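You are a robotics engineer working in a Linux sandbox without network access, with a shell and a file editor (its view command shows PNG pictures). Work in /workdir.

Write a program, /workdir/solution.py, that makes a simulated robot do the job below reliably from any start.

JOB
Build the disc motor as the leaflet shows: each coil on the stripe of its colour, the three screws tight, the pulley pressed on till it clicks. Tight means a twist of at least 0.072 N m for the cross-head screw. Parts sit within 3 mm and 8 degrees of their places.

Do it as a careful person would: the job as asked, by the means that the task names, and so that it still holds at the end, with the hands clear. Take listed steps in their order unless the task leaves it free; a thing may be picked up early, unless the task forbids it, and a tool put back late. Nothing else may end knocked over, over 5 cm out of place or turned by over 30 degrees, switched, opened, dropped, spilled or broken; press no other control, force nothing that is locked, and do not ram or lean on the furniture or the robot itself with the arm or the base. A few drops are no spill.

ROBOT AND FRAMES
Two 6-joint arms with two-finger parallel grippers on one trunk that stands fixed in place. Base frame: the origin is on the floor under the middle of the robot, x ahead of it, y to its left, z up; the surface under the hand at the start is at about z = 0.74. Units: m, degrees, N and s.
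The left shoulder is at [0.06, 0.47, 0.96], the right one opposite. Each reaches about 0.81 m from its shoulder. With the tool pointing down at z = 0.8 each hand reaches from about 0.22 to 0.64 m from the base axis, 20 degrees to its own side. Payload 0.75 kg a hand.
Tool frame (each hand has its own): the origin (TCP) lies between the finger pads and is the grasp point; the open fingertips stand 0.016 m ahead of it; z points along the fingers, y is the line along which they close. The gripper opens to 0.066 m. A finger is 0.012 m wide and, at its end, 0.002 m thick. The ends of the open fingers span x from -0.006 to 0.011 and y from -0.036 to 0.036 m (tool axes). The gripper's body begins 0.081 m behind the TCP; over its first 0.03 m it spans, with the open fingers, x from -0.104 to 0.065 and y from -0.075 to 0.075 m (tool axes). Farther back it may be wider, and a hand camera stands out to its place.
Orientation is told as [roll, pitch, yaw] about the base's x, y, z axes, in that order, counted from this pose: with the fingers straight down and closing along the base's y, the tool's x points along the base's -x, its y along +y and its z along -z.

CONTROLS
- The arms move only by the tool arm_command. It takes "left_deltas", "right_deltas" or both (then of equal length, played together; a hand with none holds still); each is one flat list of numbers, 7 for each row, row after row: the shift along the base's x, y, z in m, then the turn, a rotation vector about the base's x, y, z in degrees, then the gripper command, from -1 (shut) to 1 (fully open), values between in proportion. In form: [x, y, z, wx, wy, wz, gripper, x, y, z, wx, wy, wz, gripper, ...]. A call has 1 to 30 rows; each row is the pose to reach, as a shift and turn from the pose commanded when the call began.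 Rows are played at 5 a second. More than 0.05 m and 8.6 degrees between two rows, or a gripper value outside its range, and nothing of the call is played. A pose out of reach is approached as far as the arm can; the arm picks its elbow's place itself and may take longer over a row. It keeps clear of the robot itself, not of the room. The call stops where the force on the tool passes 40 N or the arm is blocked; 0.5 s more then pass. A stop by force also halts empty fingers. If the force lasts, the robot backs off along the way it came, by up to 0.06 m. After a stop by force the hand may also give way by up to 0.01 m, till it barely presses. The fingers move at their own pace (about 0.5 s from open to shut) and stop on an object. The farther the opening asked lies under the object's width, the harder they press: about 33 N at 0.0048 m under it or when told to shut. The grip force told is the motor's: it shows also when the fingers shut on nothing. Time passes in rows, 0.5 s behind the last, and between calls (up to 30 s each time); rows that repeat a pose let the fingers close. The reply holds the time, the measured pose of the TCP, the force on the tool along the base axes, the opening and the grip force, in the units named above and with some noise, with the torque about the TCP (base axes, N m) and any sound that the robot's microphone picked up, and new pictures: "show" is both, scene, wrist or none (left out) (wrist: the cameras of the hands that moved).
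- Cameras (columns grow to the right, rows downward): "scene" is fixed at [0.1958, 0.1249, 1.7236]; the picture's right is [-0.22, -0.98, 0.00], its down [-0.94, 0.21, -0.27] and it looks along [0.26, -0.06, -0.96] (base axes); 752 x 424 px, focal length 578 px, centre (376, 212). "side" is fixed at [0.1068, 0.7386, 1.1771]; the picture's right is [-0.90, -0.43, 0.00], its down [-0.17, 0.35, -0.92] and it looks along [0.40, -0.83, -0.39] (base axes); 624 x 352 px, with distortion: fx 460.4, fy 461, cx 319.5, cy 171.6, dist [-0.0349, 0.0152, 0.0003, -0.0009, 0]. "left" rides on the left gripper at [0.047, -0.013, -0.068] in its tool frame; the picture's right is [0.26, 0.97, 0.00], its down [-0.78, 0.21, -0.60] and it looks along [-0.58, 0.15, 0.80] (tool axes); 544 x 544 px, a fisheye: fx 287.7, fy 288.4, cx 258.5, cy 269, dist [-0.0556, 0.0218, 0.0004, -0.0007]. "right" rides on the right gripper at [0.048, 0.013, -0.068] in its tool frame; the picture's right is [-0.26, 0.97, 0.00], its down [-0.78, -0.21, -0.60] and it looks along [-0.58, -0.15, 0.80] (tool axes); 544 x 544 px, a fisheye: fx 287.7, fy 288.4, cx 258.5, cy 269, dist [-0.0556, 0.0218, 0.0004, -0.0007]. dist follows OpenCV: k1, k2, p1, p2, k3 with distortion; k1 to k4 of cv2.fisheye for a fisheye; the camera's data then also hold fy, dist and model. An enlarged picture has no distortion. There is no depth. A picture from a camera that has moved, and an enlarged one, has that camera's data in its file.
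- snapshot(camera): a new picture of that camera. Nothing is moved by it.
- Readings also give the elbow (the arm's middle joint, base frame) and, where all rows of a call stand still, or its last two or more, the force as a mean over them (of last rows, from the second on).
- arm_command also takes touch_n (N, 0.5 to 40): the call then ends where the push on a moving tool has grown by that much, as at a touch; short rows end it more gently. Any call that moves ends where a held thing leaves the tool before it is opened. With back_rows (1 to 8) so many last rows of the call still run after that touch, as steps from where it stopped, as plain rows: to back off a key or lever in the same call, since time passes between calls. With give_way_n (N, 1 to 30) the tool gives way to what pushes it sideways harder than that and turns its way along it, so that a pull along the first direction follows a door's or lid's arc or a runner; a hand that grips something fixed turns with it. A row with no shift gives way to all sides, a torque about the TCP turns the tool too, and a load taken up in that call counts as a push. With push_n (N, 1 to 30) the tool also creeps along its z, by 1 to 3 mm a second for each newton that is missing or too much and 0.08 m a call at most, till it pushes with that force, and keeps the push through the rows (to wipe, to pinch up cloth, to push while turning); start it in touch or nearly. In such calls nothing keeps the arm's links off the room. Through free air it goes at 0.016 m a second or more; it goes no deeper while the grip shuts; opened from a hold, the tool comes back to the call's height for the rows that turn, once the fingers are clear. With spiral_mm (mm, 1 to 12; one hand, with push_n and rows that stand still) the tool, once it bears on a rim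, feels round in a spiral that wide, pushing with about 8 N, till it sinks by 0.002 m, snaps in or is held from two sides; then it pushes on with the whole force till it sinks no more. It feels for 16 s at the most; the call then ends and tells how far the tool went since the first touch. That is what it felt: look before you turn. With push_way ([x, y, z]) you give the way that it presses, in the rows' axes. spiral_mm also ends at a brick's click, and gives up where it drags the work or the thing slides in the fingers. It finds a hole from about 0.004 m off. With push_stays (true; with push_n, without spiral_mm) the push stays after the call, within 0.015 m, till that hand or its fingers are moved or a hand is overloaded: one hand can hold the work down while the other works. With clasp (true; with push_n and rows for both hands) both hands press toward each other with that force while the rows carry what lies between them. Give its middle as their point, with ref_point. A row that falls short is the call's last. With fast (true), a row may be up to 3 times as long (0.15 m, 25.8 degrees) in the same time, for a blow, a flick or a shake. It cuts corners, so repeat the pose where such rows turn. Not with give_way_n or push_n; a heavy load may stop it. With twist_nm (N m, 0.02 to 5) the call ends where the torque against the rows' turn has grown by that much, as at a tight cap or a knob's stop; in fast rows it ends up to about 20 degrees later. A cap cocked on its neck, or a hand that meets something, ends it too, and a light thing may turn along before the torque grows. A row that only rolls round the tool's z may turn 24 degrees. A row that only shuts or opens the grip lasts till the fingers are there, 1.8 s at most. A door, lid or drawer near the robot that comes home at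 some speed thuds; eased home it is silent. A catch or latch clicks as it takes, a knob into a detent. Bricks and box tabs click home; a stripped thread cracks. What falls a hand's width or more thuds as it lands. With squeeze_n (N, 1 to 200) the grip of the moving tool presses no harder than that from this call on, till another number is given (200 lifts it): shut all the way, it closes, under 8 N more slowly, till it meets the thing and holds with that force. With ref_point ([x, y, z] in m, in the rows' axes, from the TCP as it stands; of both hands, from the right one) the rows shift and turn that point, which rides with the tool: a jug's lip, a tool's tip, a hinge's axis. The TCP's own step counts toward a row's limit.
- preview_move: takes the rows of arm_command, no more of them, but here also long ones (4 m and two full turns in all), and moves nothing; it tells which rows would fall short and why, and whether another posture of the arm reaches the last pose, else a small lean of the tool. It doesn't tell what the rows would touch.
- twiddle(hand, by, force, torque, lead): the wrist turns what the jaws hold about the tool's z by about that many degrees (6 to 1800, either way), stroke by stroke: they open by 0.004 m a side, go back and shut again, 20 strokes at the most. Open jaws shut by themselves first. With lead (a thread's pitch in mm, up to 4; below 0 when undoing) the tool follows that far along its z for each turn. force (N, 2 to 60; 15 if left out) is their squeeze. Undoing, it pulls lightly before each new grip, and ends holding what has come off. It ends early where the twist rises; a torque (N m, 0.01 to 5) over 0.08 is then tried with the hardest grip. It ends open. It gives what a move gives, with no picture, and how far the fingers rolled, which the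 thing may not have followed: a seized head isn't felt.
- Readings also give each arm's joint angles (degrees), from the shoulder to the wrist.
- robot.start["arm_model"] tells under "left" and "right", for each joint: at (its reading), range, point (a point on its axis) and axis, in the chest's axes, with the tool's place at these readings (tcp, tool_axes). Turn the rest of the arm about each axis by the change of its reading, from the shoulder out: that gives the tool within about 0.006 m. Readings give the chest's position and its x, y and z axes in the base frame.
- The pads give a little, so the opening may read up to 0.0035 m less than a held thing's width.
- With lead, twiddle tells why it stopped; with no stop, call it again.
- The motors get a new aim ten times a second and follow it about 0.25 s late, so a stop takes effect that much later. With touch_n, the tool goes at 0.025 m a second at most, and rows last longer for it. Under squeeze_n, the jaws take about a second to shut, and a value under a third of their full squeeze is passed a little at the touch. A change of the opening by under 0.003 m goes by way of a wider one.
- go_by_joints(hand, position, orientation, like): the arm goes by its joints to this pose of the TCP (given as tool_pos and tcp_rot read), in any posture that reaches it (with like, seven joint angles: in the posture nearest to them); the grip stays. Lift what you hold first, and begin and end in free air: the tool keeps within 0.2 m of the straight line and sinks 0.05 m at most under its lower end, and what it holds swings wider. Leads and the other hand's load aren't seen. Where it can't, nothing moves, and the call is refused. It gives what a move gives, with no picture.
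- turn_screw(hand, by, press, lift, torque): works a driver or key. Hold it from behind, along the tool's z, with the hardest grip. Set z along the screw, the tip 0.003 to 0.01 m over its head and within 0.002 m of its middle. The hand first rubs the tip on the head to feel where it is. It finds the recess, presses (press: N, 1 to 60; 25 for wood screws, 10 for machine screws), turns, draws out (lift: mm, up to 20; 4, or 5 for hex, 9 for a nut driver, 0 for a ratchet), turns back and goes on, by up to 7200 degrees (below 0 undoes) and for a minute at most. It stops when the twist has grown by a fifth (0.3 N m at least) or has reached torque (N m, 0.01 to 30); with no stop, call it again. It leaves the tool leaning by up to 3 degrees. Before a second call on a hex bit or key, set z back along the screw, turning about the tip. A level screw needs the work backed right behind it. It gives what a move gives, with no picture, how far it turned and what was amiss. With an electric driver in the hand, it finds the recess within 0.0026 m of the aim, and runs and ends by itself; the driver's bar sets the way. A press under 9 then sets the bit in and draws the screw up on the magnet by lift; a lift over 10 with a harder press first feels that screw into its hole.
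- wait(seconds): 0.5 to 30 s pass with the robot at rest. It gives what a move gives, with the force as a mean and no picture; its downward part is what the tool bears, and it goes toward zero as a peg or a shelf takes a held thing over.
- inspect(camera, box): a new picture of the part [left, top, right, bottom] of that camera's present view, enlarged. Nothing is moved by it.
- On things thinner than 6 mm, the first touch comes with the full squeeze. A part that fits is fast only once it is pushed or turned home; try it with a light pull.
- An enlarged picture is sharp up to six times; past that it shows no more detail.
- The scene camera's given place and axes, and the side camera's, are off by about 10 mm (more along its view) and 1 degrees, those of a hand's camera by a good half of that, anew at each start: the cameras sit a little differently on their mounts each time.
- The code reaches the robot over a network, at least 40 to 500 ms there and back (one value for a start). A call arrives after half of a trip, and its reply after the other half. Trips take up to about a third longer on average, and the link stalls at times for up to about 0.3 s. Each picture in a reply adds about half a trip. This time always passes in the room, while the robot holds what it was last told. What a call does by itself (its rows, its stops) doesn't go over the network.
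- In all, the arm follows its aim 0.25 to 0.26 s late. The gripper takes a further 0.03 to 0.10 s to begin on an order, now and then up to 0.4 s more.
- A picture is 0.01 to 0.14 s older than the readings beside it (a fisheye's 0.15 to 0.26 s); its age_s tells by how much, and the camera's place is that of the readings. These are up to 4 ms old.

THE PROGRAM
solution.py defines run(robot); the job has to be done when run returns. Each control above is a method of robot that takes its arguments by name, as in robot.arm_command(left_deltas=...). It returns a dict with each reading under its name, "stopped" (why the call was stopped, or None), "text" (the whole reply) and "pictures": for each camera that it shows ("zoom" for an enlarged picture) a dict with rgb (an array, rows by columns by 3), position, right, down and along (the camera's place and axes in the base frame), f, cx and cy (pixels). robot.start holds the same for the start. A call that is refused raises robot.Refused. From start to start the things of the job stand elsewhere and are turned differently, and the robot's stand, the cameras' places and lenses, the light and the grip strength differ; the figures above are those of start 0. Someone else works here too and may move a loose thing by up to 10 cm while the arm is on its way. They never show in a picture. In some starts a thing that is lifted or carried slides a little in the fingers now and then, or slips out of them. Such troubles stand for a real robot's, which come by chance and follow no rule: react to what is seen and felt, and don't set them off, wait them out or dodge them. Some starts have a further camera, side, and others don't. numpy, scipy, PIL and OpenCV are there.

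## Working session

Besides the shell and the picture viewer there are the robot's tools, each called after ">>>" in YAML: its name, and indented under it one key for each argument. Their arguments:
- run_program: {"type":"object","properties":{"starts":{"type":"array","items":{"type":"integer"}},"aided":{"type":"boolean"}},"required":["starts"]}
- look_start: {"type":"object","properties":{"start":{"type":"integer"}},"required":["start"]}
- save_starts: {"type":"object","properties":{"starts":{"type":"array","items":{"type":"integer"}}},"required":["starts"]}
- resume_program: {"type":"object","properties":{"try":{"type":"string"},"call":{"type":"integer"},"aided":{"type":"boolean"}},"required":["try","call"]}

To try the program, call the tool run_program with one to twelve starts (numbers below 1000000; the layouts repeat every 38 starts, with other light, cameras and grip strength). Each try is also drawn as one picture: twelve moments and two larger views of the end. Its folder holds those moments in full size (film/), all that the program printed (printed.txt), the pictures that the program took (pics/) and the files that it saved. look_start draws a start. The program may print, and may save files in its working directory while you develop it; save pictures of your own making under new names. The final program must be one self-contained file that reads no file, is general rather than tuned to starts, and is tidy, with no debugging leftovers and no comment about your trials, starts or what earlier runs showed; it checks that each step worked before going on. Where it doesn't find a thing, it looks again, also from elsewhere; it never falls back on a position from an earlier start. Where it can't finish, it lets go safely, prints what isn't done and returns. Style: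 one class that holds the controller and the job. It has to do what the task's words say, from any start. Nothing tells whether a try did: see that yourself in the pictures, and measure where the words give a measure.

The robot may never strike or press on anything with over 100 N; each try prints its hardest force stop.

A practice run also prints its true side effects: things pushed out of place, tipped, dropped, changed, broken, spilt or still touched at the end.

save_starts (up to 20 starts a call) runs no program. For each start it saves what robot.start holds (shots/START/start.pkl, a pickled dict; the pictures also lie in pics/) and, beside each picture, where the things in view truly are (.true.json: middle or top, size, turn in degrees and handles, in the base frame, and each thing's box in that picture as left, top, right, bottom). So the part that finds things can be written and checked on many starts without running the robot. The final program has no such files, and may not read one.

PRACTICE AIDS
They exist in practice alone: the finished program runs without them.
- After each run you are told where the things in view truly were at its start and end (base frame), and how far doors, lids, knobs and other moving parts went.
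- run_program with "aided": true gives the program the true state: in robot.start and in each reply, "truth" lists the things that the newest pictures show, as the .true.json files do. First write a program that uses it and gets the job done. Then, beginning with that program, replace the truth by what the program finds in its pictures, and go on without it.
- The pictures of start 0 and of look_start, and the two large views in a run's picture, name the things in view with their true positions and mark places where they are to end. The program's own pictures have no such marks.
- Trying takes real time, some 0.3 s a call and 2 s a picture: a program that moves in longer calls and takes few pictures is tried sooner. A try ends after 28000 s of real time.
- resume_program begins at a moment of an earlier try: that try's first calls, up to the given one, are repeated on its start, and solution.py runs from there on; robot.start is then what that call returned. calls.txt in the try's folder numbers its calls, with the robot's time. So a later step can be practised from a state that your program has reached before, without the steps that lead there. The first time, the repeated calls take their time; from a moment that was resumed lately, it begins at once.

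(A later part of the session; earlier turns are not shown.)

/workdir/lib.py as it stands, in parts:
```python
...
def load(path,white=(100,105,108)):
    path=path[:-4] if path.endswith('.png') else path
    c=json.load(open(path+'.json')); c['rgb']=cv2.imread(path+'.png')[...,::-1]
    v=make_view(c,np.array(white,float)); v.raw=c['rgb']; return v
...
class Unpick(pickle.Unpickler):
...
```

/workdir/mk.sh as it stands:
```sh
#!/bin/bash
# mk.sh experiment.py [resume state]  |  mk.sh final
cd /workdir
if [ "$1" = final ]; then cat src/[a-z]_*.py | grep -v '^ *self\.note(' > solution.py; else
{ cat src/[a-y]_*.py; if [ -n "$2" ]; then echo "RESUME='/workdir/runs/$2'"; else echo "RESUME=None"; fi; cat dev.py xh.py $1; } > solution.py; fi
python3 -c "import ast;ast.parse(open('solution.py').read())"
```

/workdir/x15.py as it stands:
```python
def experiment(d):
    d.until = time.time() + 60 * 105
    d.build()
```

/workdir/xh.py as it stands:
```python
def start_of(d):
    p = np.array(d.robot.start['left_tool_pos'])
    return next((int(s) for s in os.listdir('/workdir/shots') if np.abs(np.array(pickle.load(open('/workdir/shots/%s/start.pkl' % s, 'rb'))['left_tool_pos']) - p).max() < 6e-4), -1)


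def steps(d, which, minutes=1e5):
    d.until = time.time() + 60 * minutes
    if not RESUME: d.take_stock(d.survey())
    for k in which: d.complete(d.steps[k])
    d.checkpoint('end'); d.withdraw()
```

```bash
cd /workdir; cat v/o1.txt; grep -c . runs/036_start86/notes.txt; grep -E "REFUSED|ASTRAY|STOP|SETBACK" runs/036_start*/notes.txt; cat > v/y1.py <<'E'
exec(open('/workdir/lib.py').read())
for run in sys.argv[1:]:
    folder=sorted(glob.glob('/workdir/runs/'+run+'*'),key=len)[0]
    L=Unpick(open(folder+'/log.pkl','rb')).load()
    prev=None
    for n,name,k,r,aims in L['calls']:
        if name=='go_by_joints' and prev is not None:
            h=k['hand']
            print(n,h,'dt %.1f'%(r['time_s']-prev['time_s']),np.array(r[h+'_joint angles'])-np.array(prev[h+'_joint angles']), (np.array(r[h+'_tool_pos'])-prev[h+'_tool_pos'])*1000)
        if 'right_tool_pos' in r: prev=r
E
python3 v/y1.py 036_start86 036_start105
```

```text
PLAN bearing right 1.9057750960503452 [-125.  115.   13.] tilt 0 w 30 [ 54. -27.  53.  -0.  53. -10.] [ 37. -26.  50.   0.  55. -12.] the lower bearing
step 0 robot 26 calls 19 pics 5 cpu 4
PLAN blue coil right 0.36928613931649734 [ -90. -116.   10.] tilt 0 w 23.8 [ 33. -44.  86.  -1.  47. -51.] [ 38. -28.  51.  -1.  66. -84.] the blue coil at 210 degrees
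PLAN blue coil right 2.21574611719083 [-141.  204.   11.] tilt 0 w 26 [ 62. -22.  45. -10.  41.  16.] [ 38. -29.  56.  -7.  37.   9.] the blue coil at 30 degrees
PLAN red coil left 5.610440081067105 [ 28. 282.  10.] tilt 0 w 26 [-32. -26.  51.   1.  54. -22.] [-51. -38.  74.  -1.  42. -10.] [-145.  180.    9.]
PLAN red coil right 2.981755537914249 [-145.  180.    9.] tilt 0 w 23.8 [ 60. -15.  28.  -5.  66.  16.] [ 36. -31.  56.  -8.  55.  37.] the red coil at 270 degrees
PLAN red coil left 9.123503148269407 [118. 287.   6.] tilt 28 w 26 [-22. -19.  41. -24.  40.  -2.] [ -62.  -31.   66.   33.   59. -113.] [-145.  180.   12.]
PLAN red coil right 2.9468473730343234 [-145.  180.    9.] tilt 0 w 26 [ 64. -24.  50. -22.  44.  46.] [ 33. -24.  47.  24.  54. -71.] the red coil at 90 degrees
PLAN yellow coil right 13.490682818495067 [120.  43.   6.] tilt 25 w 26 [  37.  -11.   28.  -20.   37. -165.] [-17. -23.  56.  34.  80.  45.] [  15. -380.    4.]
PLAN yellow coil right 0.3377225331388568 [  15. -380.    0.] tilt 0 w 23.8 [ -4. -42.  84.   4.  37. -23.] [ 40. -30.  55.   3.  54. -25.] the yellow coil at 150 degrees
PLAN yellow coil right 16.570768626319364 [122. -15.   6.] tilt 30 w 27.9 [ 26. -11.  27.  17.  48.  -1.] [ -0. -31.  65.  36.  51. -97.] [  75. -260.   13.]
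PLAN yellow coil right 1.1915811822023707 [  75. -260.    9.] tilt 0 w 23.8 [ 15. -29.  58. -18.  57.  78.] [ 32. -26.  48.   7.  54. -35.] the yellow coil at 330 degrees
step 1 robot 328 calls 216 pics 49 cpu 250
PLAN rotor right 12.074201521309892 [-94. 305.  23.] tilt 0 w 7.6 [ 61. -13.  31.  -2.  15.  -2.] [  20.  -26.   53.   59.   69. -113.] the rotor
step 2 robot 358 calls 237 pics 55 cpu 257
PLAN sleeve left 4.855244970047813 [  6. 166.   6.] tilt 0 w 18 [-40. -21.  43.  -8.  46.  11.] [-52. -39.  79.   0.  33. -11.] [-145.  180.    7.]
PLAN sleeve right 1.2411156166748762 [-145.  180.    7.] tilt 0 w 18 [ 59. -20.  41.  -2.  53.  -0.] [ 37. -34.  56.   1.  52. -12.] the sleeve
step 3 robot 424 calls 280 pics 63 cpu 263
PLAN plate right 0.1568016689569292 [  25. -190.   14.] tilt 0 w 15.8 [ 14. -39.  76.   4.  49. -51.] [ 35. -34.  55.   1.  63. -28.] the plate
step 4 robot 449 calls 299 pics 68 cpu 264
PLAN screwdriver right 0.0010620865439855951 [-116. -235.   49.] tilt 0 w 32.2 [ 19. -61. 103.  -1.  47.   6.] [ 18. -63. 102.  -1.  49.   6.] the holder
72
2 left dt 0.9 [0. 0. 0. 0. 0. 0. 0.] [0. 0. 0.]
4 right dt 0.9 [0.1 0.  0.  0.  0.  0.  0. ] [ 0.  -0.1  0. ]
6 left dt 0.9 [0.  0.  0.  0.1 0.  0.  0. ] [0.  0.1 0. ]
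10 right dt 0.9 [ 0.   0.   0.   0.   0.  -0.1  0. ] [0.1 0.  0. ]
12 left dt 0.9 [ 0.   0.   0.  -0.2  0.1  0.3 -0.2] [-0.3 -0.2  1. ]
15 left dt 0.9 [0. 0. 0. 0. 0. 0. 0.] [ 0.  -0.1  0.2]
18 left dt 1.0 [ 0.   0.   0.   0.  -0.1  0.   0. ] [0.  0.  0.1]
22 left dt 0.9 [0. 0. 0. 0. 0. 0. 0.] [0.  0.1 0. ]
25 left dt 1.1 [ 0.   0.   0.   0.   0.  -0.1  0. ] [ 0.2 -0.4  0.2]
28 left dt 1.0 [ 0.   0.   0.   0.  -0.1  0.1  0. ] [0.  0.  0.2]
31 left dt 0.9 [0. 0. 0. 0. 0. 0. 0.] [0. 0. 0.]
34 left dt 0.9 [ 0.   0.   0.  -0.1  0.   0.   0. ] [0.1 0.  0.1]
36 right dt 1.0 [0. 0. 0. 0. 0. 0. 0.] [0.1 0.1 0.1]
39 right dt 1.0 [ 0.  -0.1  0.   0.  -0.1 -0.2  0. ] [0.4 0.4 0.1]
42 right dt 0.9 [ 0.  -0.1  0.   0.1  0.   0.   0. ] [0. 0. 0.]
45 right dt 1.0 [0. 0. 0. 0. 0. 0. 0.] [ 0.  -0.1  0.1]
48 right dt 1.0 [0. 0. 0. 0. 0. 0. 0.] [0.  0.  0.1]
51 right dt 1.0 [ 0.   0.   0.   0.  -0.1  0.   0. ] [0. 0. 0.]
54 right dt 1.0 [0. 0. 0. 0. 0. 0. 0.] [ 0.1 -0.1  0.1]
57 right dt 1.0 [0.  0.  0.  0.  0.  0.1 0. ] [0.1 0.  0.1]
64 right dt 0.9 [ 0.   0.   0.   0.  -0.1  0.   0.1] [ 0.2 -0.2  0. ]
78 right dt 0.9 [-0.1 -0.1  0.   0.   0.   0.   0. ] [-0.1  0.1  0.1]
2 left dt 0.9 [0.  0.  0.  0.  0.  0.1 0. ] [-0.1  0.2  0.1]
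4 right dt 0.9 [0. 0. 0. 0. 0. 0. 0.] [0. 0. 0.]
6 left dt 1.0 [ 0.   0.   0.   0.  -0.1  0.   0. ] [0. 0. 0.]
10 right dt 1.0 [0. 0. 0. 0. 0. 0. 0.] [0. 0. 0.]
12 left dt 1.0 [0. 0. 0. 0. 0. 0. 0.] [ 0.1 -0.1  0.3]
15 left dt 1.0 [0.  0.  0.  0.  0.2 0.3 0. ] [-0.7  0.6 -0.6]
18 left dt 1.0 [ 0.   0.   0.   0.   0.2  0.1 -0.1] [-0.4  0.  -0.1]
22 left dt 0.9 [ 0.   0.   0.  -0.1  0.   0.1  0. ] [ 0.4 -0.3  1.2]
25 left dt 0.9 [ 0.  -0.1  0.   0.   0.  -0.2  0. ] [ 0.2 -0.4  0.3]
28 left dt 1.0 [0.  0.  0.  0.  0.  0.1 0. ] [0.1 0.  0.1]
31 left dt 1.0 [0.  0.  0.  0.  0.1 0.4 0. ] [-0.8  0.3 -0.1]
34 left dt 0.9 [0.  0.  0.  0.  0.  0.  0.3] [0. 0. 0.]
36 right dt 1.0 [ 0.   0.   0.   0.   0.   0.1 -0.2] [-0.1  0.   0.1]
39 right dt 0.9 [0.  0.  0.  0.  0.  0.2 0. ] [-0.5 -0.2  0. ]
42 right dt 1.0 [0.  0.  0.  0.  0.  0.1 0. ] [-0.5 -0.2  0. ]
45 right dt 1.0 [0. 0. 0. 0. 0. 0. 0.] [-0.1 -0.1  0. ]
48 right dt 0.9 [0. 0. 0. 0. 0. 0. 0.] [0.  0.  0.1]
51 right dt 0.9 [0. 0. 0. 0. 0. 0. 0.] [0. 0. 0.]
54 right dt 0.9 [0. 0. 0. 0. 0. 0. 0.] [0.3 0.  0.1]
57 right dt 0.9 [ 0.1  0.   0.  -0.1  0.   0.   0. ] [0.1 0.1 0.2]
66 right dt 0.9 [0. 0. 0. 0. 0. 0. 0.] [0.1 0.1 0.1]
83 right dt 0.9 [0. 0. 0. 0. 0. 0. 0.] [-0.1 -0.1  0.1]
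```

```bash
cd /workdir && pkill -f v/mock.py; cp -r src old/src_run037 && ./mk.sh x15.py
```

```text
(no output)
```

>>> run_program:
  starts: [41,42,44,45,46,49,50,51,52,53,124,143]

```text
start 41: the program ran to its end; ended at 2213 s after 1261 calls; force stops 0; side effects: none; picture: runs/037_start41/film.png
truly, at the start (base frame, m): red coil middle [0.597, 0.196, 0.749], turned -149.0 degrees; yellow coil middle [0.442, 0.071, 0.758], turned 94.0 degrees; blue coil middle [0.411, -0.278, 0.758], turned -10.0 degrees; red coil middle [0.301, -0.122, 0.755], turned 136.0 degrees; yellow coil middle [0.584, -0.157, 0.758], turned -8.0 degrees; blue coil middle [0.542, 0.175, 0.755], turned 141.0 degrees; ball bearing middle [0.415, -0.005, 0.761], turned -90.0 degrees; ball bearing middle [0.355, -0.005, 0.761], turned -90.0 degrees; black magnet rotor middle [0.347, 0.091, 0.791], turned -87.0 degrees; brass spacer sleeve middle [0.361, -0.146, 0.755], turned 0.0 degrees; three-armed end plate middle [0.521, -0.31, 0.768], turned -90.0 degrees; cross-head screw middle [0.406, -0.214, 0.759], turned 7.0 degrees; cross-head screw middle [0.313, 0.003, 0.759], turned -49.0 degrees; cross-head screw middle [0.422, -0.36, 0.759], turned 79.0 degrees; orange pulley middle [0.301, -0.29, 0.754], turned -178.0 degrees; stubby screwdriver middle [0.365, -0.359, 0.797], turned -84.0 degrees
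truly, at the end (base frame, m): red coil middle [0.481, -0.155, 0.77], turned -179.0 degrees; yellow coil middle [0.448, -0.098, 0.77], turned 60.0 degrees; blue coil middle [0.448, -0.137, 0.77], turned 120.0 degrees; red coil middle [0.481, -0.079, 0.77], turned 0.0 degrees; yellow coil middle [0.514, -0.136, 0.77], turned -120.0 degrees; blue coil middle [0.514, -0.098, 0.77], turned 119.0 degrees; ball bearing middle [0.481, -0.117, 0.76], turned -90.0 degrees; ball bearing middle [0.481, -0.117, 0.817], turned 151.0 degrees; black magnet rotor middle [0.481, -0.117, 0.798], turned -110.0 degrees; brass spacer sleeve middle [0.481, -0.117, 0.805], turned -40.0 degrees; three-armed end plate middle [0.498, -0.117, 0.814], turned -89.0 degrees; cross-head screw middle [0.45, -0.173, 0.809], turned -20.0 degrees; cross-head screw middle [0.449, -0.062, 0.809], turned -99.0 degrees; cross-head screw middle [0.545, -0.117, 0.809], turned -85.0 degrees; orange pulley middle [0.481, -0.117, 0.832], turned 30.0 degrees; stubby screwdriver middle [0.366, -0.356, 0.797], turned -87.0 degrees
Setback: the bearing slipped out of the fingers
Setback: the bearing slipped out of the fingers
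Setback: the fingers missed the red coil
Setback: the fingers missed the red coil
Setback: the red coil at 270 degrees won't go in
Setback: no grip is found for the bearing
The motor is built.
real 4659 cpu 523 robot 2213 calls 1261

start 42: the program ran to its end; ended at 2604 s after 1188 calls; force stops 0; side effects: none; picture: runs/037_start42/film.png
truly, at the start (base frame, m): red coil middle [0.49, 0.214, 0.758], turned -118.0 degrees; yellow coil middle [0.468, 0.043, 0.758], turned 147.0 degrees; blue coil middle [0.586, 0.05, 0.758], turned 56.0 degrees; red coil middle [0.352, -0.062, 0.758], turned 71.0 degrees; yellow coil middle [0.588, 0.121, 0.758], turned -130.0 degrees; blue coil middle [0.565, 0.246, 0.749], turned -32.0 degrees; ball bearing middle [0.415, 0.045, 0.761], turned -90.0 degrees; ball bearing middle [0.355, 0.045, 0.761], turned -90.0 degrees; black magnet rotor middle [0.343, 0.153, 0.791], turned -151.0 degrees; brass spacer sleeve middle [0.499, 0.155, 0.755], turned -126.0 degrees; three-armed end plate middle [0.521, -0.26, 0.768], turned -90.0 degrees; cross-head screw middle [0.437, 0.091, 0.759], turned -148.0 degrees; cross-head screw middle [0.32, -0.161, 0.759], turned -109.0 degrees; cross-head screw middle [0.341, -0.128, 0.759], turned -100.0 degrees; orange pulley middle [0.413, -0.216, 0.757], turned 172.0 degrees; motor kit board middle [0.45, -0.07, 0.766], turned -90.0 degrees
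truly, at the end (base frame, m): red coil middle [0.488, -0.028, 0.77], turned -1.0 degrees; yellow coil middle [0.52, -0.086, 0.77], turned 59.0 degrees; blue coil middle [0.454, -0.085, 0.77], turned 119.0 degrees; red coil middle [0.487, -0.104, 0.77], turned -1.0 degrees; yellow coil middle [0.455, -0.046, 0.77], turned -121.0 degrees; blue coil middle [0.521, -0.048, 0.77], turned -61.0 degrees; ball bearing middle [0.488, -0.066, 0.817], turned -47.0 degrees; ball bearing middle [0.487, -0.066, 0.76], turned -105.0 degrees; black magnet rotor middle [0.487, -0.066, 0.798], turned -149.0 degrees; brass spacer sleeve middle [0.487, -0.066, 0.805], turned -30.0 degrees; three-armed end plate middle [0.504, -0.066, 0.814], turned -91.0 degrees; cross-head screw middle [0.551, -0.067, 0.809], turned 154.0 degrees; cross-head screw middle [0.456, -0.01, 0.809], turned 161.0 degrees; cross-head screw middle [0.455, -0.121, 0.809], turned 156.0 degrees; orange pulley middle [0.487, -0.066, 0.832], turned 113.0 degrees; stubby screwdriver middle [0.371, -0.303, 0.797], turned -85.0 degrees
The motor is built.
real 5717 cpu 213 robot 2604 calls 1188

start 44: the program ran to its end; ended at 1543 s after 904 calls; force stops 0; side effects: none; picture: runs/037_start44/film.png
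truly, at the start (base frame, m): red coil middle [0.315, -0.244, 0.758], turned 83.0 degrees; yellow coil middle [0.6, 0.114, 0.754], turned -90.0 degrees; blue coil middle [0.338, -0.197, 0.758], turned 32.0 degrees; red coil middle [0.424, 0.168, 0.749], turned -61.0 degrees; yellow coil middle [0.579, 0.071, 0.758], turned 124.0 degrees; blue coil middle [0.598, -0.036, 0.755], turned 151.0 degrees; ball bearing middle [0.415, -0.055, 0.761], turned -90.0 degrees; ball bearing middle [0.355, -0.055, 0.761], turned -90.0 degrees; black magnet rotor middle [0.356, 0.05, 0.791], turned -172.0 degrees; brass spacer sleeve middle [0.297, -0.145, 0.746], turned -41.0 degrees; three-armed end plate middle [0.521, -0.36, 0.768], turned -90.0 degrees; cross-head screw middle [0.521, 0.017, 0.759], turned -141.0 degrees; cross-head screw middle [0.585, -0.141, 0.759], turned 148.0 degrees; cross-head screw middle [0.381, -0.277, 0.759], turned -156.0 degrees; orange pulley middle [0.43, -0.286, 0.757], turned -75.0 degrees; stubby screwdriver middle [0.365, -0.408, 0.797], turned -84.0 degrees
truly, at the end (base frame, m): red coil middle [0.479, -0.208, 0.77], turned 0.0 degrees; yellow coil middle [0.446, -0.151, 0.77], turned -120.0 degrees; blue coil middle [0.446, -0.189, 0.77], turned 120.0 degrees; red coil middle [0.479, -0.132, 0.77], turned 0.0 degrees; yellow coil middle [0.512, -0.189, 0.77], turned 60.0 degrees; blue coil middle [0.512, -0.151, 0.77], turned -60.0 degrees; ball bearing middle [0.479, -0.17, 0.817], turned -30.0 degrees; ball bearing middle [0.479, -0.17, 0.76], turned -111.0 degrees; black magnet rotor middle [0.479, -0.17, 0.798], turned 144.0 degrees; brass spacer sleeve middle [0.479, -0.169, 0.805], turned -41.0 degrees; three-armed end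 plate middle [0.495, -0.17, 0.814], turned -90.0 degrees; cross-head screw middle [0.543, -0.17, 0.809], turned 177.0 degrees; cross-head screw middle [0.447, -0.114, 0.809], turned 135.0 degrees; cross-head screw middle [0.447, -0.225, 0.809], turned 159.0 degrees; orange pulley middle [0.479, -0.17, 0.832], turned -92.0 degrees; stubby screwdriver middle [0.364, -0.408, 0.797], turned -86.0 degrees
Setback: the bearing slipped out of the fingers
The motor is built.
real 3219 cpu 199 robot 1543 calls 904

start 45: the program ran to its end; ended at 1544 s after 861 calls; force stops 0; side effects: none; picture: runs/037_start45/film.png
truly, at the start (base frame, m): red coil middle [0.556, 0.148, 0.749], turned 84.0 degrees; yellow coil middle [0.469, 0.144, 0.749], turned 145.0 degrees; blue coil middle [0.462, 0.004, 0.758], turned 144.0 degrees; red coil middle [0.3, -0.102, 0.755], turned -107.0 degrees; yellow coil middle [0.3, 0.022, 0.755], turned -134.0 degrees; blue coil middle [0.402, -0.007, 0.758], turned -105.0 degrees; ball bearing middle [0.415, -0.055, 0.761], turned -90.0 degrees; ball bearing middle [0.355, -0.055, 0.761], turned -90.0 degrees; black magnet rotor middle [0.353, 0.112, 0.791], turned -168.0 degrees; brass spacer sleeve middle [0.426, -0.315, 0.755], turned -161.0 degrees; three-armed end plate middle [0.521, -0.36, 0.768], turned -90.0 degrees; cross-head screw middle [0.577, -0.092, 0.759], turned 43.0 degrees; cross-head screw middle [0.366, 0.007, 0.759], turned 178.0 degrees; cross-head screw middle [0.311, -0.231, 0.759], turned 111.0 degrees; orange pulley middle [0.327, -0.172, 0.757], turned 47.0 degrees; stubby screwdriver middle [0.365, -0.409, 0.797], turned -84.0 degrees
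truly, at the end (base frame, m): red coil middle [0.48, -0.131, 0.77], turned -1.0 degrees; yellow coil middle [0.512, -0.188, 0.77], turned 60.0 degrees; blue coil middle [0.513, -0.15, 0.77], turned 120.0 degrees; red coil middle [0.479, -0.207, 0.77], turned 180.0 degrees; yellow coil middle [0.447, -0.149, 0.77], turned 60.0 degrees; blue coil middle [0.446, -0.187, 0.77], turned 120.0 degrees; ball bearing middle [0.479, -0.169, 0.817], turned 34.0 degrees; ball bearing middle [0.479, -0.169, 0.76], turned -118.0 degrees; black magnet rotor middle [0.479, -0.169, 0.798], turned 162.0 degrees; brass spacer sleeve middle [0.479, -0.169, 0.805], turned -169.0 degrees; three-armed end plate middle [0.495, -0.169, 0.814], turned -90.0 degrees; cross-head screw middle [0.544, -0.169, 0.809], turned -4.0 degrees; cross-head screw middle [0.448, -0.113, 0.809], turned 95.0 degrees; cross-head screw middle [0.447, -0.224, 0.809], turned 64.0 degrees; orange pulley middle [0.479, -0.169, 0.832], turned 79.0 degrees; stubby screwdriver middle [0.364, -0.407, 0.797], turned -91.0 degrees
Setback: the fingers missed the yellow coil
The motor is built.
real 3126 cpu 186 robot 1543 calls 861

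start 46: the program ran to its end; ended at 1765 s after 1009 calls; force stops 0; side effects: none; picture: runs/037_start46/film.png
truly, at the start (base frame, m): red coil middle [0.615, -0.121, 0.753], turned -92.0 degrees; yellow coil middle [0.599, 0.056, 0.755], turned -8.0 degrees; blue coil middle [0.43, -0.233, 0.758], turned 49.0 degrees; red coil middle [0.598, 0.254, 0.749], turned 10.0 degrees; yellow coil middle [0.653, 0.183, 0.749], turned -7.0 degrees; blue coil middle [0.529, 0.159, 0.758], turned -35.0 degrees; ball bearing middle [0.415, 0.045, 0.761], turned -90.0 degrees; ball bearing middle [0.355, 0.045, 0.761], turned -90.0 degrees; black magnet rotor middle [0.406, 0.24, 0.782], turned -116.0 degrees; brass spacer sleeve middle [0.58, 0.196, 0.755], turned 3.0 degrees; three-armed end plate middle [0.521, -0.26, 0.768], turned -90.0 degrees; cross-head screw middle [0.507, -0.166, 0.759], turned -90.0 degrees; cross-head screw middle [0.349, -0.04, 0.759], turned 117.0 degrees; cross-head screw middle [0.511, -0.35, 0.759], turned -149.0 degrees; orange pulley middle [0.301, 0.059, 0.754], turned -42.0 degrees; stubby screwdriver middle [0.365, -0.309, 0.797], turned -84.0 degrees
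truly, at the end (base frame, m): red coil middle [0.475, -0.111, 0.77], turned -1.0 degrees; yellow coil middle [0.443, -0.053, 0.77], turned -121.0 degrees; blue coil middle [0.442, -0.091, 0.77], turned 119.0 degrees; red coil middle [0.476, -0.035, 0.77], turned -1.0 degrees; yellow coil middle [0.508, -0.092, 0.77], turned -121.0 degrees; blue coil middle [0.509, -0.054, 0.77], turned 119.0 degrees; ball bearing middle [0.476, -0.072, 0.817], turned -75.0 degrees; ball bearing middle [0.475, -0.073, 0.76], turned -101.0 degrees; black magnet rotor middle [0.476, -0.073, 0.798], turned -16.0 degrees; brass spacer sleeve middle [0.475, -0.073, 0.805], turned 20.0 degrees; three-armed end plate middle [0.492, -0.073, 0.814], turned -91.0 degrees; cross-head screw middle [0.444, -0.017, 0.809], turned -104.0 degrees; cross-head screw middle [0.443, -0.127, 0.809], turned 37.0 degrees; cross-head screw middle [0.54, -0.074, 0.809], turned 61.0 degrees; orange pulley middle [0.476, -0.073, 0.832], turned -151.0 degrees; stubby screwdriver middle [0.361, -0.31, 0.797], turned -82.0 degrees
The motor is built.
real 4128 cpu 198 robot 1765 calls 1009

start 49: the program ran to its end; ended at 1706 s after 840 calls; force stops 0; side effects: none; picture: runs/037_start49/film.png
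truly, at the start (base frame, m): red coil middle [0.49, 0.148, 0.758], turned -74.0 degrees; yellow coil middle [0.55, 0.137, 0.758], turned 134.0 degrees; blue coil middle [0.29, -0.052, 0.749], turned -48.0 degrees; red coil middle [0.583, 0.247, 0.749], turned 96.0 degrees; yellow coil middle [0.626, 0.215, 0.749], turned -1.0 degrees; blue coil middle [0.599, -0.121, 0.755], turned -69.0 degrees; ball bearing middle [0.415, 0.045, 0.761], turned -90.0 degrees; ball bearing middle [0.355, 0.045, 0.761], turned -90.0 degrees; black magnet rotor middle [0.444, 0.249, 0.782], turned -48.0 degrees; brass spacer sleeve middle [0.3, -0.243, 0.749], turned 89.0 degrees; three-armed end plate middle [0.521, -0.26, 0.768], turned -90.0 degrees; cross-head screw middle [0.603, -0.026, 0.75], turned 113.0 degrees; cross-head screw middle [0.397, -0.207, 0.759], turned 25.0 degrees; cross-head screw middle [0.292, -0.138, 0.75], turned 178.0 degrees; orange pulley middle [0.291, 0.075, 0.748], turned -49.0 degrees; stubby screwdriver middle [0.365, -0.309, 0.797], turned -84.0 degrees
truly, at the end (base frame, m): red coil middle [0.489, -0.044, 0.77], turned 0.0 degrees; yellow coil middle [0.457, -0.063, 0.77], turned 60.0 degrees; blue coil middle [0.457, -0.101, 0.77], turned 119.0 degrees; red coil middle [0.49, -0.12, 0.77], turned 0.0 degrees; yellow coil middle [0.523, -0.101, 0.77], turned -120.0 degrees; blue coil middle [0.522, -0.063, 0.77], turned -60.0 degrees; ball bearing middle [0.424, 0.033, 0.761], turned -90.0 degrees; ball bearing middle [0.49, -0.082, 0.76], turned -109.0 degrees; black magnet rotor middle [0.49, -0.082, 0.798], turned 46.0 degrees; brass spacer sleeve middle [0.49, -0.082, 0.805], turned 19.0 degrees; three-armed end plate middle [0.506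, -0.083, 0.814], turned -90.0 degrees; cross-head screw middle [0.544, -0.073, 0.764], turned 153.0 degrees; cross-head screw middle [0.458, -0.027, 0.814], turned -21.0 degrees; cross-head screw middle [0.458, -0.138, 0.814], turned -166.0 degrees; orange pulley middle [0.291, 0.075, 0.748], turned -49.0 degrees; stubby screwdriver middle [0.374, -0.321, 0.797], turned -91.0 degrees
Setback: no grip is found for the screw
Setback: the fingers missed the screw
Giving up: too many setbacks
Not done: the screw at 0 degrees, the screw at 120 degrees (in, but not fast), the screw at 240 degrees (in, but not fast), the upper bearing, the pulley
real 3362 cpu 1043 robot 1706 calls 840

start 50: the program ran to its end; ended at 1965 s after 1071 calls; force stops 0; side effects: none; picture: runs/037_start50/film.png
truly, at the start (base frame, m): red coil middle [0.277, -0.031, 0.749], turned -3.0 degrees; yellow coil middle [0.424, 0.243, 0.749], turned -8.0 degrees; blue coil middle [0.599, 0.007, 0.755], turned -93.0 degrees; red coil middle [0.593, 0.277, 0.749], turned -38.0 degrees; yellow coil middle [0.341, 0.24, 0.749], turned -63.0 degrees; blue coil middle [0.542, 0.246, 0.749], turned -88.0 degrees; ball bearing middle [0.415, 0.045, 0.761], turned -90.0 degrees; ball bearing middle [0.355, 0.045, 0.761], turned -90.0 degrees; black magnet rotor middle [0.39, 0.145, 0.798], turned -90.0 degrees; brass spacer sleeve middle [0.386, -0.207, 0.755], turned -40.0 degrees; three-armed end plate middle [0.521, -0.26, 0.768], turned -90.0 degrees; cross-head screw middle [0.485, 0.028, 0.759], turned -81.0 degrees; cross-head screw middle [0.334, -0.122, 0.759], turned 168.0 degrees; cross-head screw middle [0.345, -0.041, 0.759], turned 18.0 degrees; orange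 pulley middle [0.425, -0.329, 0.757], turned 145.0 degrees; stubby screwdriver middle [0.365, -0.308, 0.797], turned -83.0 degrees
truly, at the end (base frame, m): red coil middle [0.481, -0.106, 0.77], turned 0.0 degrees; yellow coil middle [0.449, -0.049, 0.77], turned -120.0 degrees; blue coil middle [0.515, -0.049, 0.77], turned -60.0 degrees; red coil middle [0.482, -0.03, 0.77], turned 0.0 degrees; yellow coil middle [0.514, -0.087, 0.77], turned -120.0 degrees; blue coil middle [0.449, -0.087, 0.77], turned -60.0 degrees; ball bearing middle [0.482, -0.068, 0.817], turned -28.0 degrees; ball bearing middle [0.482, -0.068, 0.76], turned -118.0 degrees; black magnet rotor middle [0.481, -0.068, 0.798], turned 2.0 degrees; brass spacer sleeve middle [0.482, -0.068, 0.805], turned -29.0 degrees; three-armed end plate middle [0.498, -0.068, 0.814], turned -90.0 degrees; cross-head screw middle [0.546, -0.069, 0.809], turned -87.0 degrees; cross-head screw middle [0.45, -0.013, 0.809], turned 83.0 degrees; cross-head screw middle [0.449, -0.124, 0.809], turned -84.0 degrees; orange pulley middle [0.481, -0.068, 0.832], turned 77.0 degrees; stubby screwdriver middle [0.365, -0.307, 0.797], turned -88.0 degrees
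Setback: a sleeve is nowhere to be seen
The motor is built.
real 4839 cpu 239 robot 1965 calls 1071

start 51: the program ran to its end; ended at 1787 s after 1018 calls; force stops 0; side effects: none; picture: runs/037_start51/film.png
truly, at the start (base frame, m): red coil middle [0.552, 0.146, 0.758], turned -9.0 degrees; yellow coil middle [0.445, 0.234, 0.749], turned 179.0 degrees; blue coil middle [0.335, -0.135, 0.758], turned -28.0 degrees; red coil middle [0.298, 0.119, 0.754], turned 83.0 degrees; yellow coil middle [0.577, 0.211, 0.758], turned 142.0 degrees; blue coil middle [0.417, 0.105, 0.758], turned 117.0 degrees; ball bearing middle [0.415, 0.045, 0.761], turned -90.0 degrees; ball bearing middle [0.355, 0.045, 0.761], turned -90.0 degrees; black magnet rotor middle [0.358, 0.217, 0.78], turned 93.0 degrees; brass spacer sleeve middle [0.545, 0.104, 0.755], turned -12.0 degrees; three-armed end plate middle [0.521, -0.26, 0.768], turned -90.0 degrees; cross-head screw middle [0.294, -0.03, 0.75], turned 120.0 degrees; cross-head screw middle [0.417, -0.249, 0.759], turned -16.0 degrees; cross-head screw middle [0.319, -0.199, 0.759], turned -18.0 degrees; orange pulley middle [0.334, -0.251, 0.757], turned -164.0 degrees; stubby screwdriver middle [0.365, -0.308, 0.797], turned -83.0 degrees
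truly, at the end (base frame, m): red coil middle [0.479, -0.034, 0.77], turned -1.0 degrees; yellow coil middle [0.446, -0.052, 0.77], turned -121.0 degrees; blue coil middle [0.445, -0.09, 0.77], turned 119.0 degrees; red coil middle [0.478, -0.11, 0.77], turned -1.0 degrees; yellow coil middle [0.511, -0.091, 0.77], turned 59.0 degrees; blue coil middle [0.512, -0.054, 0.77], turned 119.0 degrees; ball bearing middle [0.478, -0.072, 0.817], turned -61.0 degrees; ball bearing middle [0.478, -0.071, 0.76], turned -91.0 degrees; black magnet rotor middle [0.478, -0.071, 0.798], turned 137.0 degrees; brass spacer sleeve middle [0.478, -0.071, 0.805], turned 18.0 degrees; three-armed end plate middle [0.495, -0.072, 0.814], turned -91.0 degrees; cross-head screw middle [0.448, -0.016, 0.809], turned 44.0 degrees; cross-head screw middle [0.543, -0.073, 0.809], turned -163.0 degrees; cross-head screw middle [0.446, -0.127, 0.809], turned -21.0 degrees; orange pulley middle [0.478, -0.071, 0.832], turned -95.0 degrees; stubby screwdriver middle [0.364, -0.309, 0.797], turned -85.0 degrees
The motor is built.
real 4374 cpu 182 robot 1787 calls 1018

start 52: the program ran to its end; ended at 1992 s after 1081 calls; force stops 0; side effects: none; picture: runs/037_start52/film.png
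truly, at the start (base frame, m): red coil middle [0.572, 0.112, 0.758], turned -143.0 degrees; yellow coil middle [0.588, -0.063, 0.758], turned -56.0 degrees; blue coil middle [0.427, -0.226, 0.758], turned 156.0 degrees; red coil middle [0.38, 0.249, 0.749], turned -72.0 degrees; yellow coil middle [0.722, 0.171, 0.749], turned -174.0 degrees; blue coil middle [0.503, 0.194, 0.758], turned 159.0 degrees; ball bearing middle [0.415, 0.045, 0.761], turned -90.0 degrees; ball bearing middle [0.355, 0.045, 0.761], turned -90.0 degrees; black magnet rotor middle [0.39, 0.145, 0.798], turned -90.0 degrees; brass spacer sleeve middle [0.292, -0.154, 0.746], turned -19.0 degrees; three-armed end plate middle [0.521, -0.26, 0.768], turned -90.0 degrees; cross-head screw middle [0.612, 0.094, 0.75], turned -117.0 degrees; cross-head screw middle [0.292, -0.249, 0.75], turned -115.0 degrees; cross-head screw middle [0.291, 0.0, 0.75], turned 176.0 degrees; orange pulley middle [0.3, -0.063, 0.753], turned -140.0 degrees; stubby screwdriver middle [0.365, -0.309, 0.797], turned -84.0 degrees
truly, at the end (base frame, m): red coil middle [0.473, -0.039, 0.77], turned 179.0 degrees; yellow coil middle [0.44, -0.057, 0.77], turned 59.0 degrees; blue coil middle [0.439, -0.095, 0.77], turned -61.0 degrees; red coil middle [0.471, -0.114, 0.77], turned 179.0 degrees; yellow coil middle [0.505, -0.096, 0.77], turned 59.0 degrees; blue coil middle [0.505, -0.058, 0.77], turned 119.0 degrees; ball bearing middle [0.472, -0.076, 0.817], turned -79.0 degrees; ball bearing middle [0.472, -0.077, 0.76], turned -121.0 degrees; black magnet rotor middle [0.472, -0.077, 0.798], turned -138.0 degrees; brass spacer sleeve middle [0.472, -0.077, 0.805], turned 31.0 degrees; three-armed end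 plate middle [0.488, -0.077, 0.814], turned -91.0 degrees; cross-head screw middle [0.536, -0.078, 0.809], turned 144.0 degrees; cross-head screw middle [0.441, -0.021, 0.809], turned -98.0 degrees; cross-head screw middle [0.439, -0.131, 0.809], turned 46.0 degrees; orange pulley middle [0.472, -0.077, 0.832], turned 110.0 degrees; stubby screwdriver middle [0.356, -0.313, 0.797], turned -83.0 degrees
Setback: the bearing slipped out of the fingers
The motor is built.
real 4116 cpu 222 robot 1992 calls 1081

start 53: the program ran to its end; ended at 1698 s after 978 calls; force stops 0; side effects: none; picture: runs/037_start53/film.png
truly, at the start (base frame, m): red coil middle [0.608, 0.146, 0.749], turned -93.0 degrees; yellow coil middle [0.481, 0.085, 0.758], turned 137.0 degrees; blue coil middle [0.328, -0.118, 0.758], turned 1.0 degrees; red coil middle [0.558, 0.245, 0.749], turned 174.0 degrees; yellow coil middle [0.491, 0.285, 0.749], turned -2.0 degrees; blue coil middle [0.586, 0.005, 0.758], turned -74.0 degrees; ball bearing middle [0.415, 0.045, 0.761], turned -90.0 degrees; ball bearing middle [0.355, 0.045, 0.761], turned -90.0 degrees; black magnet rotor middle [0.351, 0.226, 0.782], turned -76.0 degrees; brass spacer sleeve middle [0.438, -0.266, 0.755], turned -27.0 degrees; three-armed end plate middle [0.521, -0.26, 0.768], turned -90.0 degrees; cross-head screw middle [0.372, -0.24, 0.759], turned 39.0 degrees; cross-head screw middle [0.33, -0.151, 0.759], turned -84.0 degrees; cross-head screw middle [0.313, 0.12, 0.759], turned 176.0 degrees; orange pulley middle [0.291, -0.282, 0.748], turned 54.0 degrees; stubby screwdriver middle [0.365, -0.309, 0.797], turned -84.0 degrees
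truly, at the end (base frame, m): red coil middle [0.472, -0.113, 0.77], turned 179.0 degrees; yellow coil middle [0.44, -0.055, 0.77], turned -121.0 degrees; blue coil middle [0.439, -0.093, 0.77], turned 119.0 degrees; red coil middle [0.474, -0.037, 0.77], turned 179.0 degrees; yellow coil middle [0.505, -0.095, 0.77], turned -121.0 degrees; blue coil middle [0.506, -0.057, 0.77], turned -61.0 degrees; ball bearing middle [0.473, -0.075, 0.817], turned -91.0 degrees; ball bearing middle [0.473, -0.075, 0.76], turned -116.0 degrees; black magnet rotor middle [0.473, -0.075, 0.798], turned 170.0 degrees; brass spacer sleeve middle [0.473, -0.075, 0.805], turned 105.0 degrees; three-armed end plate middle [0.489, -0.076, 0.814], turned -91.0 degrees; cross-head screw middle [0.442, -0.019, 0.809], turned 131.0 degrees; cross-head screw middle [0.44, -0.13, 0.809], turned -132.0 degrees; cross-head screw middle [0.537, -0.076, 0.809], turned 94.0 degrees; orange pulley middle [0.473, -0.075, 0.832], turned 96.0 degrees; stubby screwdriver middle [0.357, -0.312, 0.797], turned -79.0 degrees
The motor is built.
real 3845 cpu 214 robot 1698 calls 978

start 124: the program ran to its end; ended at 1446 s after 858 calls; force stops 0; side effects: none; picture: runs/037_start124/film.png
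truly, at the start (base frame, m): red coil middle [0.426, 0.137, 0.749], turned -88.0 degrees; yellow coil middle [0.563, -0.012, 0.758], turned 104.0 degrees; blue coil middle [0.32, -0.269, 0.758], turned -3.0 degrees; red coil middle [0.605, -0.109, 0.753], turned -91.0 degrees; yellow coil middle [0.314, -0.147, 0.758], turned -84.0 degrees; blue coil middle [0.339, 0.132, 0.749], turned -145.0 degrees; ball bearing middle [0.415, -0.055, 0.761], turned -90.0 degrees; ball bearing middle [0.355, -0.055, 0.761], turned -90.0 degrees; black magnet rotor middle [0.51, 0.163, 0.782], turned -11.0 degrees; brass spacer sleeve middle [0.409, 0.014, 0.755], turned -19.0 degrees; three-armed end plate middle [0.521, -0.36, 0.768], turned -90.0 degrees; cross-head screw middle [0.376, -0.351, 0.759], turned 9.0 degrees; cross-head screw middle [0.314, -0.181, 0.759], turned -148.0 degrees; cross-head screw middle [0.318, -0.402, 0.759], turned -54.0 degrees; orange pulley middle [0.336, 0.05, 0.757], turned -75.0 degrees; motor base middle [0.471, -0.17, 0.78], turned -90.0 degrees
truly, at the end (base frame, m): red coil middle [0.478, -0.209, 0.77], turned 179.0 degrees; yellow coil middle [0.511, -0.19, 0.77], turned 59.0 degrees; blue coil middle [0.445, -0.19, 0.77], turned 120.0 degrees; red coil middle [0.479, -0.133, 0.77], turned 0.0 degrees; yellow coil middle [0.446, -0.152, 0.77], turned -120.0 degrees; blue coil middle [0.512, -0.152, 0.77], turned 120.0 degrees; ball bearing middle [0.478, -0.171, 0.817], turned -108.0 degrees; ball bearing middle [0.478, -0.171, 0.76], turned -65.0 degrees; black magnet rotor middle [0.478, -0.171, 0.798], turned -15.0 degrees; brass spacer sleeve middle [0.478, -0.171, 0.805], turned -66.0 degrees; three-armed end plate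 middle [0.495, -0.171, 0.814], turned -91.0 degrees; cross-head screw middle [0.447, -0.115, 0.809], turned 81.0 degrees; cross-head screw middle [0.446, -0.226, 0.809], turned 156.0 degrees; cross-head screw middle [0.542, -0.172, 0.809], turned -16.0 degrees; orange pulley middle [0.478, -0.171, 0.832], turned -96.0 degrees; stubby screwdriver middle [0.363, -0.409, 0.797], turned -82.0 degrees
The motor is built.
real 3072 cpu 161 robot 1446 calls 858

start 143: the program ran to its end; ended at 1883 s after 936 calls; force stops 0; side effects: none; picture: runs/037_start143/film.png
truly, at the start (base frame, m): red coil middle [0.575, -0.024, 0.758], turned 165.0 degrees; yellow coil middle [0.608, 0.137, 0.752], turned 166.0 degrees; blue coil middle [0.515, 0.141, 0.749], turned 164.0 degrees; red coil middle [0.351, -0.11, 0.755], turned 152.0 degrees; yellow coil middle [0.461, 0.138, 0.749], turned 82.0 degrees; blue coil middle [0.402, 0.149, 0.749], turned 163.0 degrees; ball bearing middle [0.465, -0.055, 0.761], turned -90.0 degrees; ball bearing middle [0.405, -0.055, 0.761], turned -90.0 degrees; black magnet rotor middle [0.44, 0.045, 0.798], turned -90.0 degrees; brass spacer sleeve middle [0.4, -0.12, 0.755], turned -90.0 degrees; three-armed end plate middle [0.571, -0.36, 0.768], turned -90.0 degrees; cross-head screw middle [0.486, -0.274, 0.759], turned -120.0 degrees; cross-head screw middle [0.343, -0.267, 0.75], turned -162.0 degrees; orange pulley middle [0.353, -0.205, 0.754], turned -77.0 degrees; stubby screwdriver middle [0.415, -0.409, 0.797], turned -84.0 degrees; motor kit board middle [0.5, -0.17, 0.766], turned -90.0 degrees
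truly, at the end (base frame, m): red coil middle [0.525, -0.136, 0.77], turned 179.0 degrees; yellow coil middle [0.492, -0.155, 0.77], turned 59.0 degrees; blue coil middle [0.491, -0.193, 0.77], turned -61.0 degrees; red coil middle [0.524, -0.212, 0.77], turned -1.0 degrees; yellow coil middle [0.557, -0.194, 0.77], turned 59.0 degrees; blue coil middle [0.558, -0.156, 0.77], turned -61.0 degrees; ball bearing middle [0.525, -0.174, 0.817], turned -153.0 degrees; ball bearing middle [0.525, -0.174, 0.76], turned -104.0 degrees; black magnet rotor middle [0.525, -0.174, 0.798], turned -123.0 degrees; brass spacer sleeve middle [0.524, -0.174, 0.805], turned -98.0 degrees; three-armed end plate middle [0.541, -0.174, 0.814], turned -91.0 degrees; cross-head screw middle [0.589, -0.175, 0.809], turned 144.0 degrees; cross-head screw middle [0.494, -0.118, 0.809], turned -171.0 degrees; cross-head screw middle [0.492, -0.229, 0.809], turned 155.0 degrees; orange pulley middle [0.525, -0.174, 0.832], turned 134.0 degrees; stubby screwdriver middle [0.41, -0.411, 0.797], turned -82.0 degrees
The motor is built.
real 4015 cpu 440 robot 1883 calls 936
```

```bash
cd /workdir; grep -nE "PLAN|SETBACK|STOP|REFUSED|ASTRAY" runs/037_start49/notes.txt | cut -c1-220 | tail -60
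```

```text
58:55 t91 PLAN bearing right 2.5 [-125.  115.   14.] tilt 0 w 30 [ 63. -25.  48.  -8.  54.  -7.] [ 47. -28.  54. -10.  51.  -0.] the lower bearing
76:79 t149 PLAN blue coil right 0.91 [-189.   18.    1.] tilt 0 w 23.8 [ 64. -36.  73. -10.  56. 110.] [ 48. -26.  47. -10.  72. -74.] the blue coil at 210 degrees
133:144 t238 PLAN red coil left 6.42 [ 10. 218.  11.] tilt 0 w 23.8 [-36. -31.  60.  -2.  57.  38.] [-53. -45.  87.   0.  42.   8.] [-145.  180.    9.]
141:161 t280 PLAN yellow coil left 3.97 [ 70. 207.  11.] tilt 0 w 23.8 [-34. -27.  53.  -3.  49.  13.] [-56. -31.  60.   0.  51.   5.] [-105.   80.   10.]
148:175 t310 PLAN yellow coil right 1.42 [-105.   80.    9.] tilt 0 w 23.8 [ 57. -20.  39.  -1.  69. -66.] [ 50. -27.  49.  -8.  60. -13.] the yellow coil at 150 degrees
180:214 t368 PLAN red coil left 4.34 [102. 317.   2.] tilt 0 w 23.8 [-21. -24.  49.  -9.  61.  66.] [-56. -31.  60.   0.  51.   5.] [-105.   80.    9.]
187:230 t404 PLAN red coil right 1.91 [-105.   80.    9.] tilt 0 w 23.8 [ 58. -18.  34.  -6.  74. -63.] [ 45. -26.  47. -14.  68.  45.] the red coil at 270 degrees
208:258 t451 PLAN red coil right 4.5 [-145.  180.    9.] tilt 0 w 26 [ 73. -17.  37. -36.  52.  57.] [ 42. -24.  49.  20.  52. -67.] the red coil at 90 degrees
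250:305 t513 PLAN yellow coil left 7.18 [145. 285.   2.] tilt 0 w 23.8 [-28. -22.  46.  13.  48. -35.] [-53. -47.  92.  -1.  35.   9.] [-145.  180.   11.]
257:321 t546 PLAN yellow coil right 4.11 [-145.  180.    9.] tilt 0 w 27.9 [ 67. -19.  41.  -8.  46.  -4.] [ 48. -29.  57. -31.  45.  49.] the yellow coil at 330 degrees
280:351 t591 PLAN blue coil right 8.52 [119. -51.   7.] tilt 27 w 26 [ 35. -19.  41.  -3.  44.  10.] [ 28. -33.  70.  21.  34. -56.] [  75. -120.   13.]
290:367 t620 PLAN blue coil right 2.28 [  75. -120.    9.] tilt 0 w 26 [ 29. -32.  66.  12.  38. -46.] [ 48. -26.  51. -20.  44.  22.] the blue coil at 30 degrees
310:392 t651 PLAN rotor left 4.69 [-36. 318.  22.] tilt 0 w 7.6 [-17. -38.  71. -28.  79. 130.] [-51. -24.  40.  -7.  40.  12.] the rotor
337:427 t707 PLAN sleeve right 9.94 [-180. -172.   -0.] tilt 89 w 18 [ 49. -57. 119. -25.  21.  67.] [  2. -18.  51.  39.  81.  57.] [  75. -260.   10.]
346:445 t753 PLAN sleeve right 0.82 [  75. -260.    7.] tilt 0 w 18 [ 17. -37.  75.   1.  41. -36.] [ 47. -32.  52. -10.  57.  -0.] the sleeve
371:474 t794 PLAN plate right 0.26 [  25. -190.   14.] tilt 0 w 15.8 [ 24. -43.  85.  -1.  43. -44.] [ 45. -35.  59.  -7.  59. -19.] the plate
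420:530 t864 PLAN screw right 0.1 [-188.  -68.    2.] tilt 0 w 9.2 [ 57. -48.  96.  -6.  41. -39.] [ 44. -38.  61.  -7.  66. -34.] the screw at 240 degrees
445:558 t909 PLAN screw right 1.34 [ -83. -137.    9.] tilt 0 w 9.2 [ 32. -46.  92.  18.  45. -98.] [ 51. -32.  52.  -5.  53. -13.] the screw at 120 degrees
470:585 t952 PLAN screw left 12.03 [123.  44.   1.] tilt 0 w 9.2 [-43. -11.  35.   1.  15.  -2.] [-45. -20.  41. -28.  23.  35.] the screw at 0 degrees
609:717 t1128 PLAN screw right 8.67 [-88.  18.   3.] tilt 16 w 9.2 [ 59. -19.  39. -22.  81. 117.] [ 42. -32.  55.  -5.  40.  -8.] the screw at 0 degrees
616:727 t1169 PLAN screw right 11.79 [-75. -19.   5.] tilt 37 w 9.2 [ 52. -37.  73. -13.  45. -58.] [ 38. -34.  63.  25.  31. -50.] the screw at 0 degrees
623:736 t1209 PLAN screw right 8.95 [-88.  18.   3.] tilt 12 w 9.2 [ 60. -19.  38. -27.  82. 114.] [ 42. -32.  55.  -5.  40.  -8.] the screw at 0 degrees
630:745 t1250 PLAN screw right 5.56 [-78. -16.   7.] tilt 0 w 9.2 [ 58. -39.  81. -42.  37.  71.] [ 42. -29.  47.  -7.  50.  -6.] the screw at 0 degrees
635:748 t1258 PLAN screw right 13.6 [-79. -11.   5.] tilt 75 w 9.2 [ 60. -24.  49. -29.  73.  -8.] [ 32. -31.  63.  53.  40. -90.] the screw at 0 degrees
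640:751 t1293 SETBACK RuntimeError('no grip is found for the screw') 
644:757 t1334 PLAN screw right 10.48 [-72.  30.   4.] tilt 0 w 9.2 [ 63. -22.  46. -37.  71. 102.] [ 42. -29.  47.  -7.  50.  -6.] the screw at 0 degrees
649:760 t1368 PLAN screw left 36.64 [-71.  30.   5.] tilt 91 w 9.2 [ -55.  -32.   73.    0.   13. -125.] [-39. -17.  47. -97.  34. 111.] the screw at 0 degrees
658:771 t1420 STOP/SOUND arm_command stopped in row 2 (left hand): the held thing left the tool; the commanded pose is now the measured one []
660:774 t1425 SETBACK RuntimeError('the fingers missed the screw') 
662:774 t1425 PLAN screw left 61.97 [-67.  30.   6.] tilt 99 w 5 [-61. -26.  58.  26.  34.  30.] [ -52.  -42.   84.    1.   48. -112.] [-145.  180.    5.]
669:786 t1483 PLAN screw left 20.15 [ 22. 233.  -4.] tilt 49 w 9.2 [-38. -30.  59.   8.  57.  72.] [-50. -20.  36.   7.  28. -11.] the screw at 0 degrees
676:797 t1517 PLAN screw left 62.98 [ 70. 180.   1.] tilt 86 w 9.2 [-38. -16.  32.   5.  64.   6.] [-52. -42.  84.  -5.  47.  72.] [-145.  180.    5.]
683:806 t1547 PLAN screw right 53.93 [-55. 102.  14.] tilt 94 w 9.2 [ 60. -27.  58. -31.  33. -81.] [  6. -22.  46. -10.  78.   6.] [  95. -380.   -3.]
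690:821 t1602 PLAN screw left 12.75 [ 75. 228.   6.] tilt 64 w 9.2 [-41. -18.  36.  24.  73. 109.] [-50. -20.  36.   7.  28. -11.] the screw at 0 degrees
697:831 t1631 PLAN screw left 59.51 [-55.  92.   3.] tilt 100 w 9.2 [-52. -21.  43.   5.  66.  19.] [ -49.  -43.   86.  -12.   44. -100.] [-145.  180.    5.]
702:834 t1660 PLAN screw left 29.06 [-59. 100.   5.] tilt 91 w 9.2 [-43. -37.  89. -89.  22. -85.] [-45. -21.  41. -29.  23.  35.] the screw at 0 degrees
```

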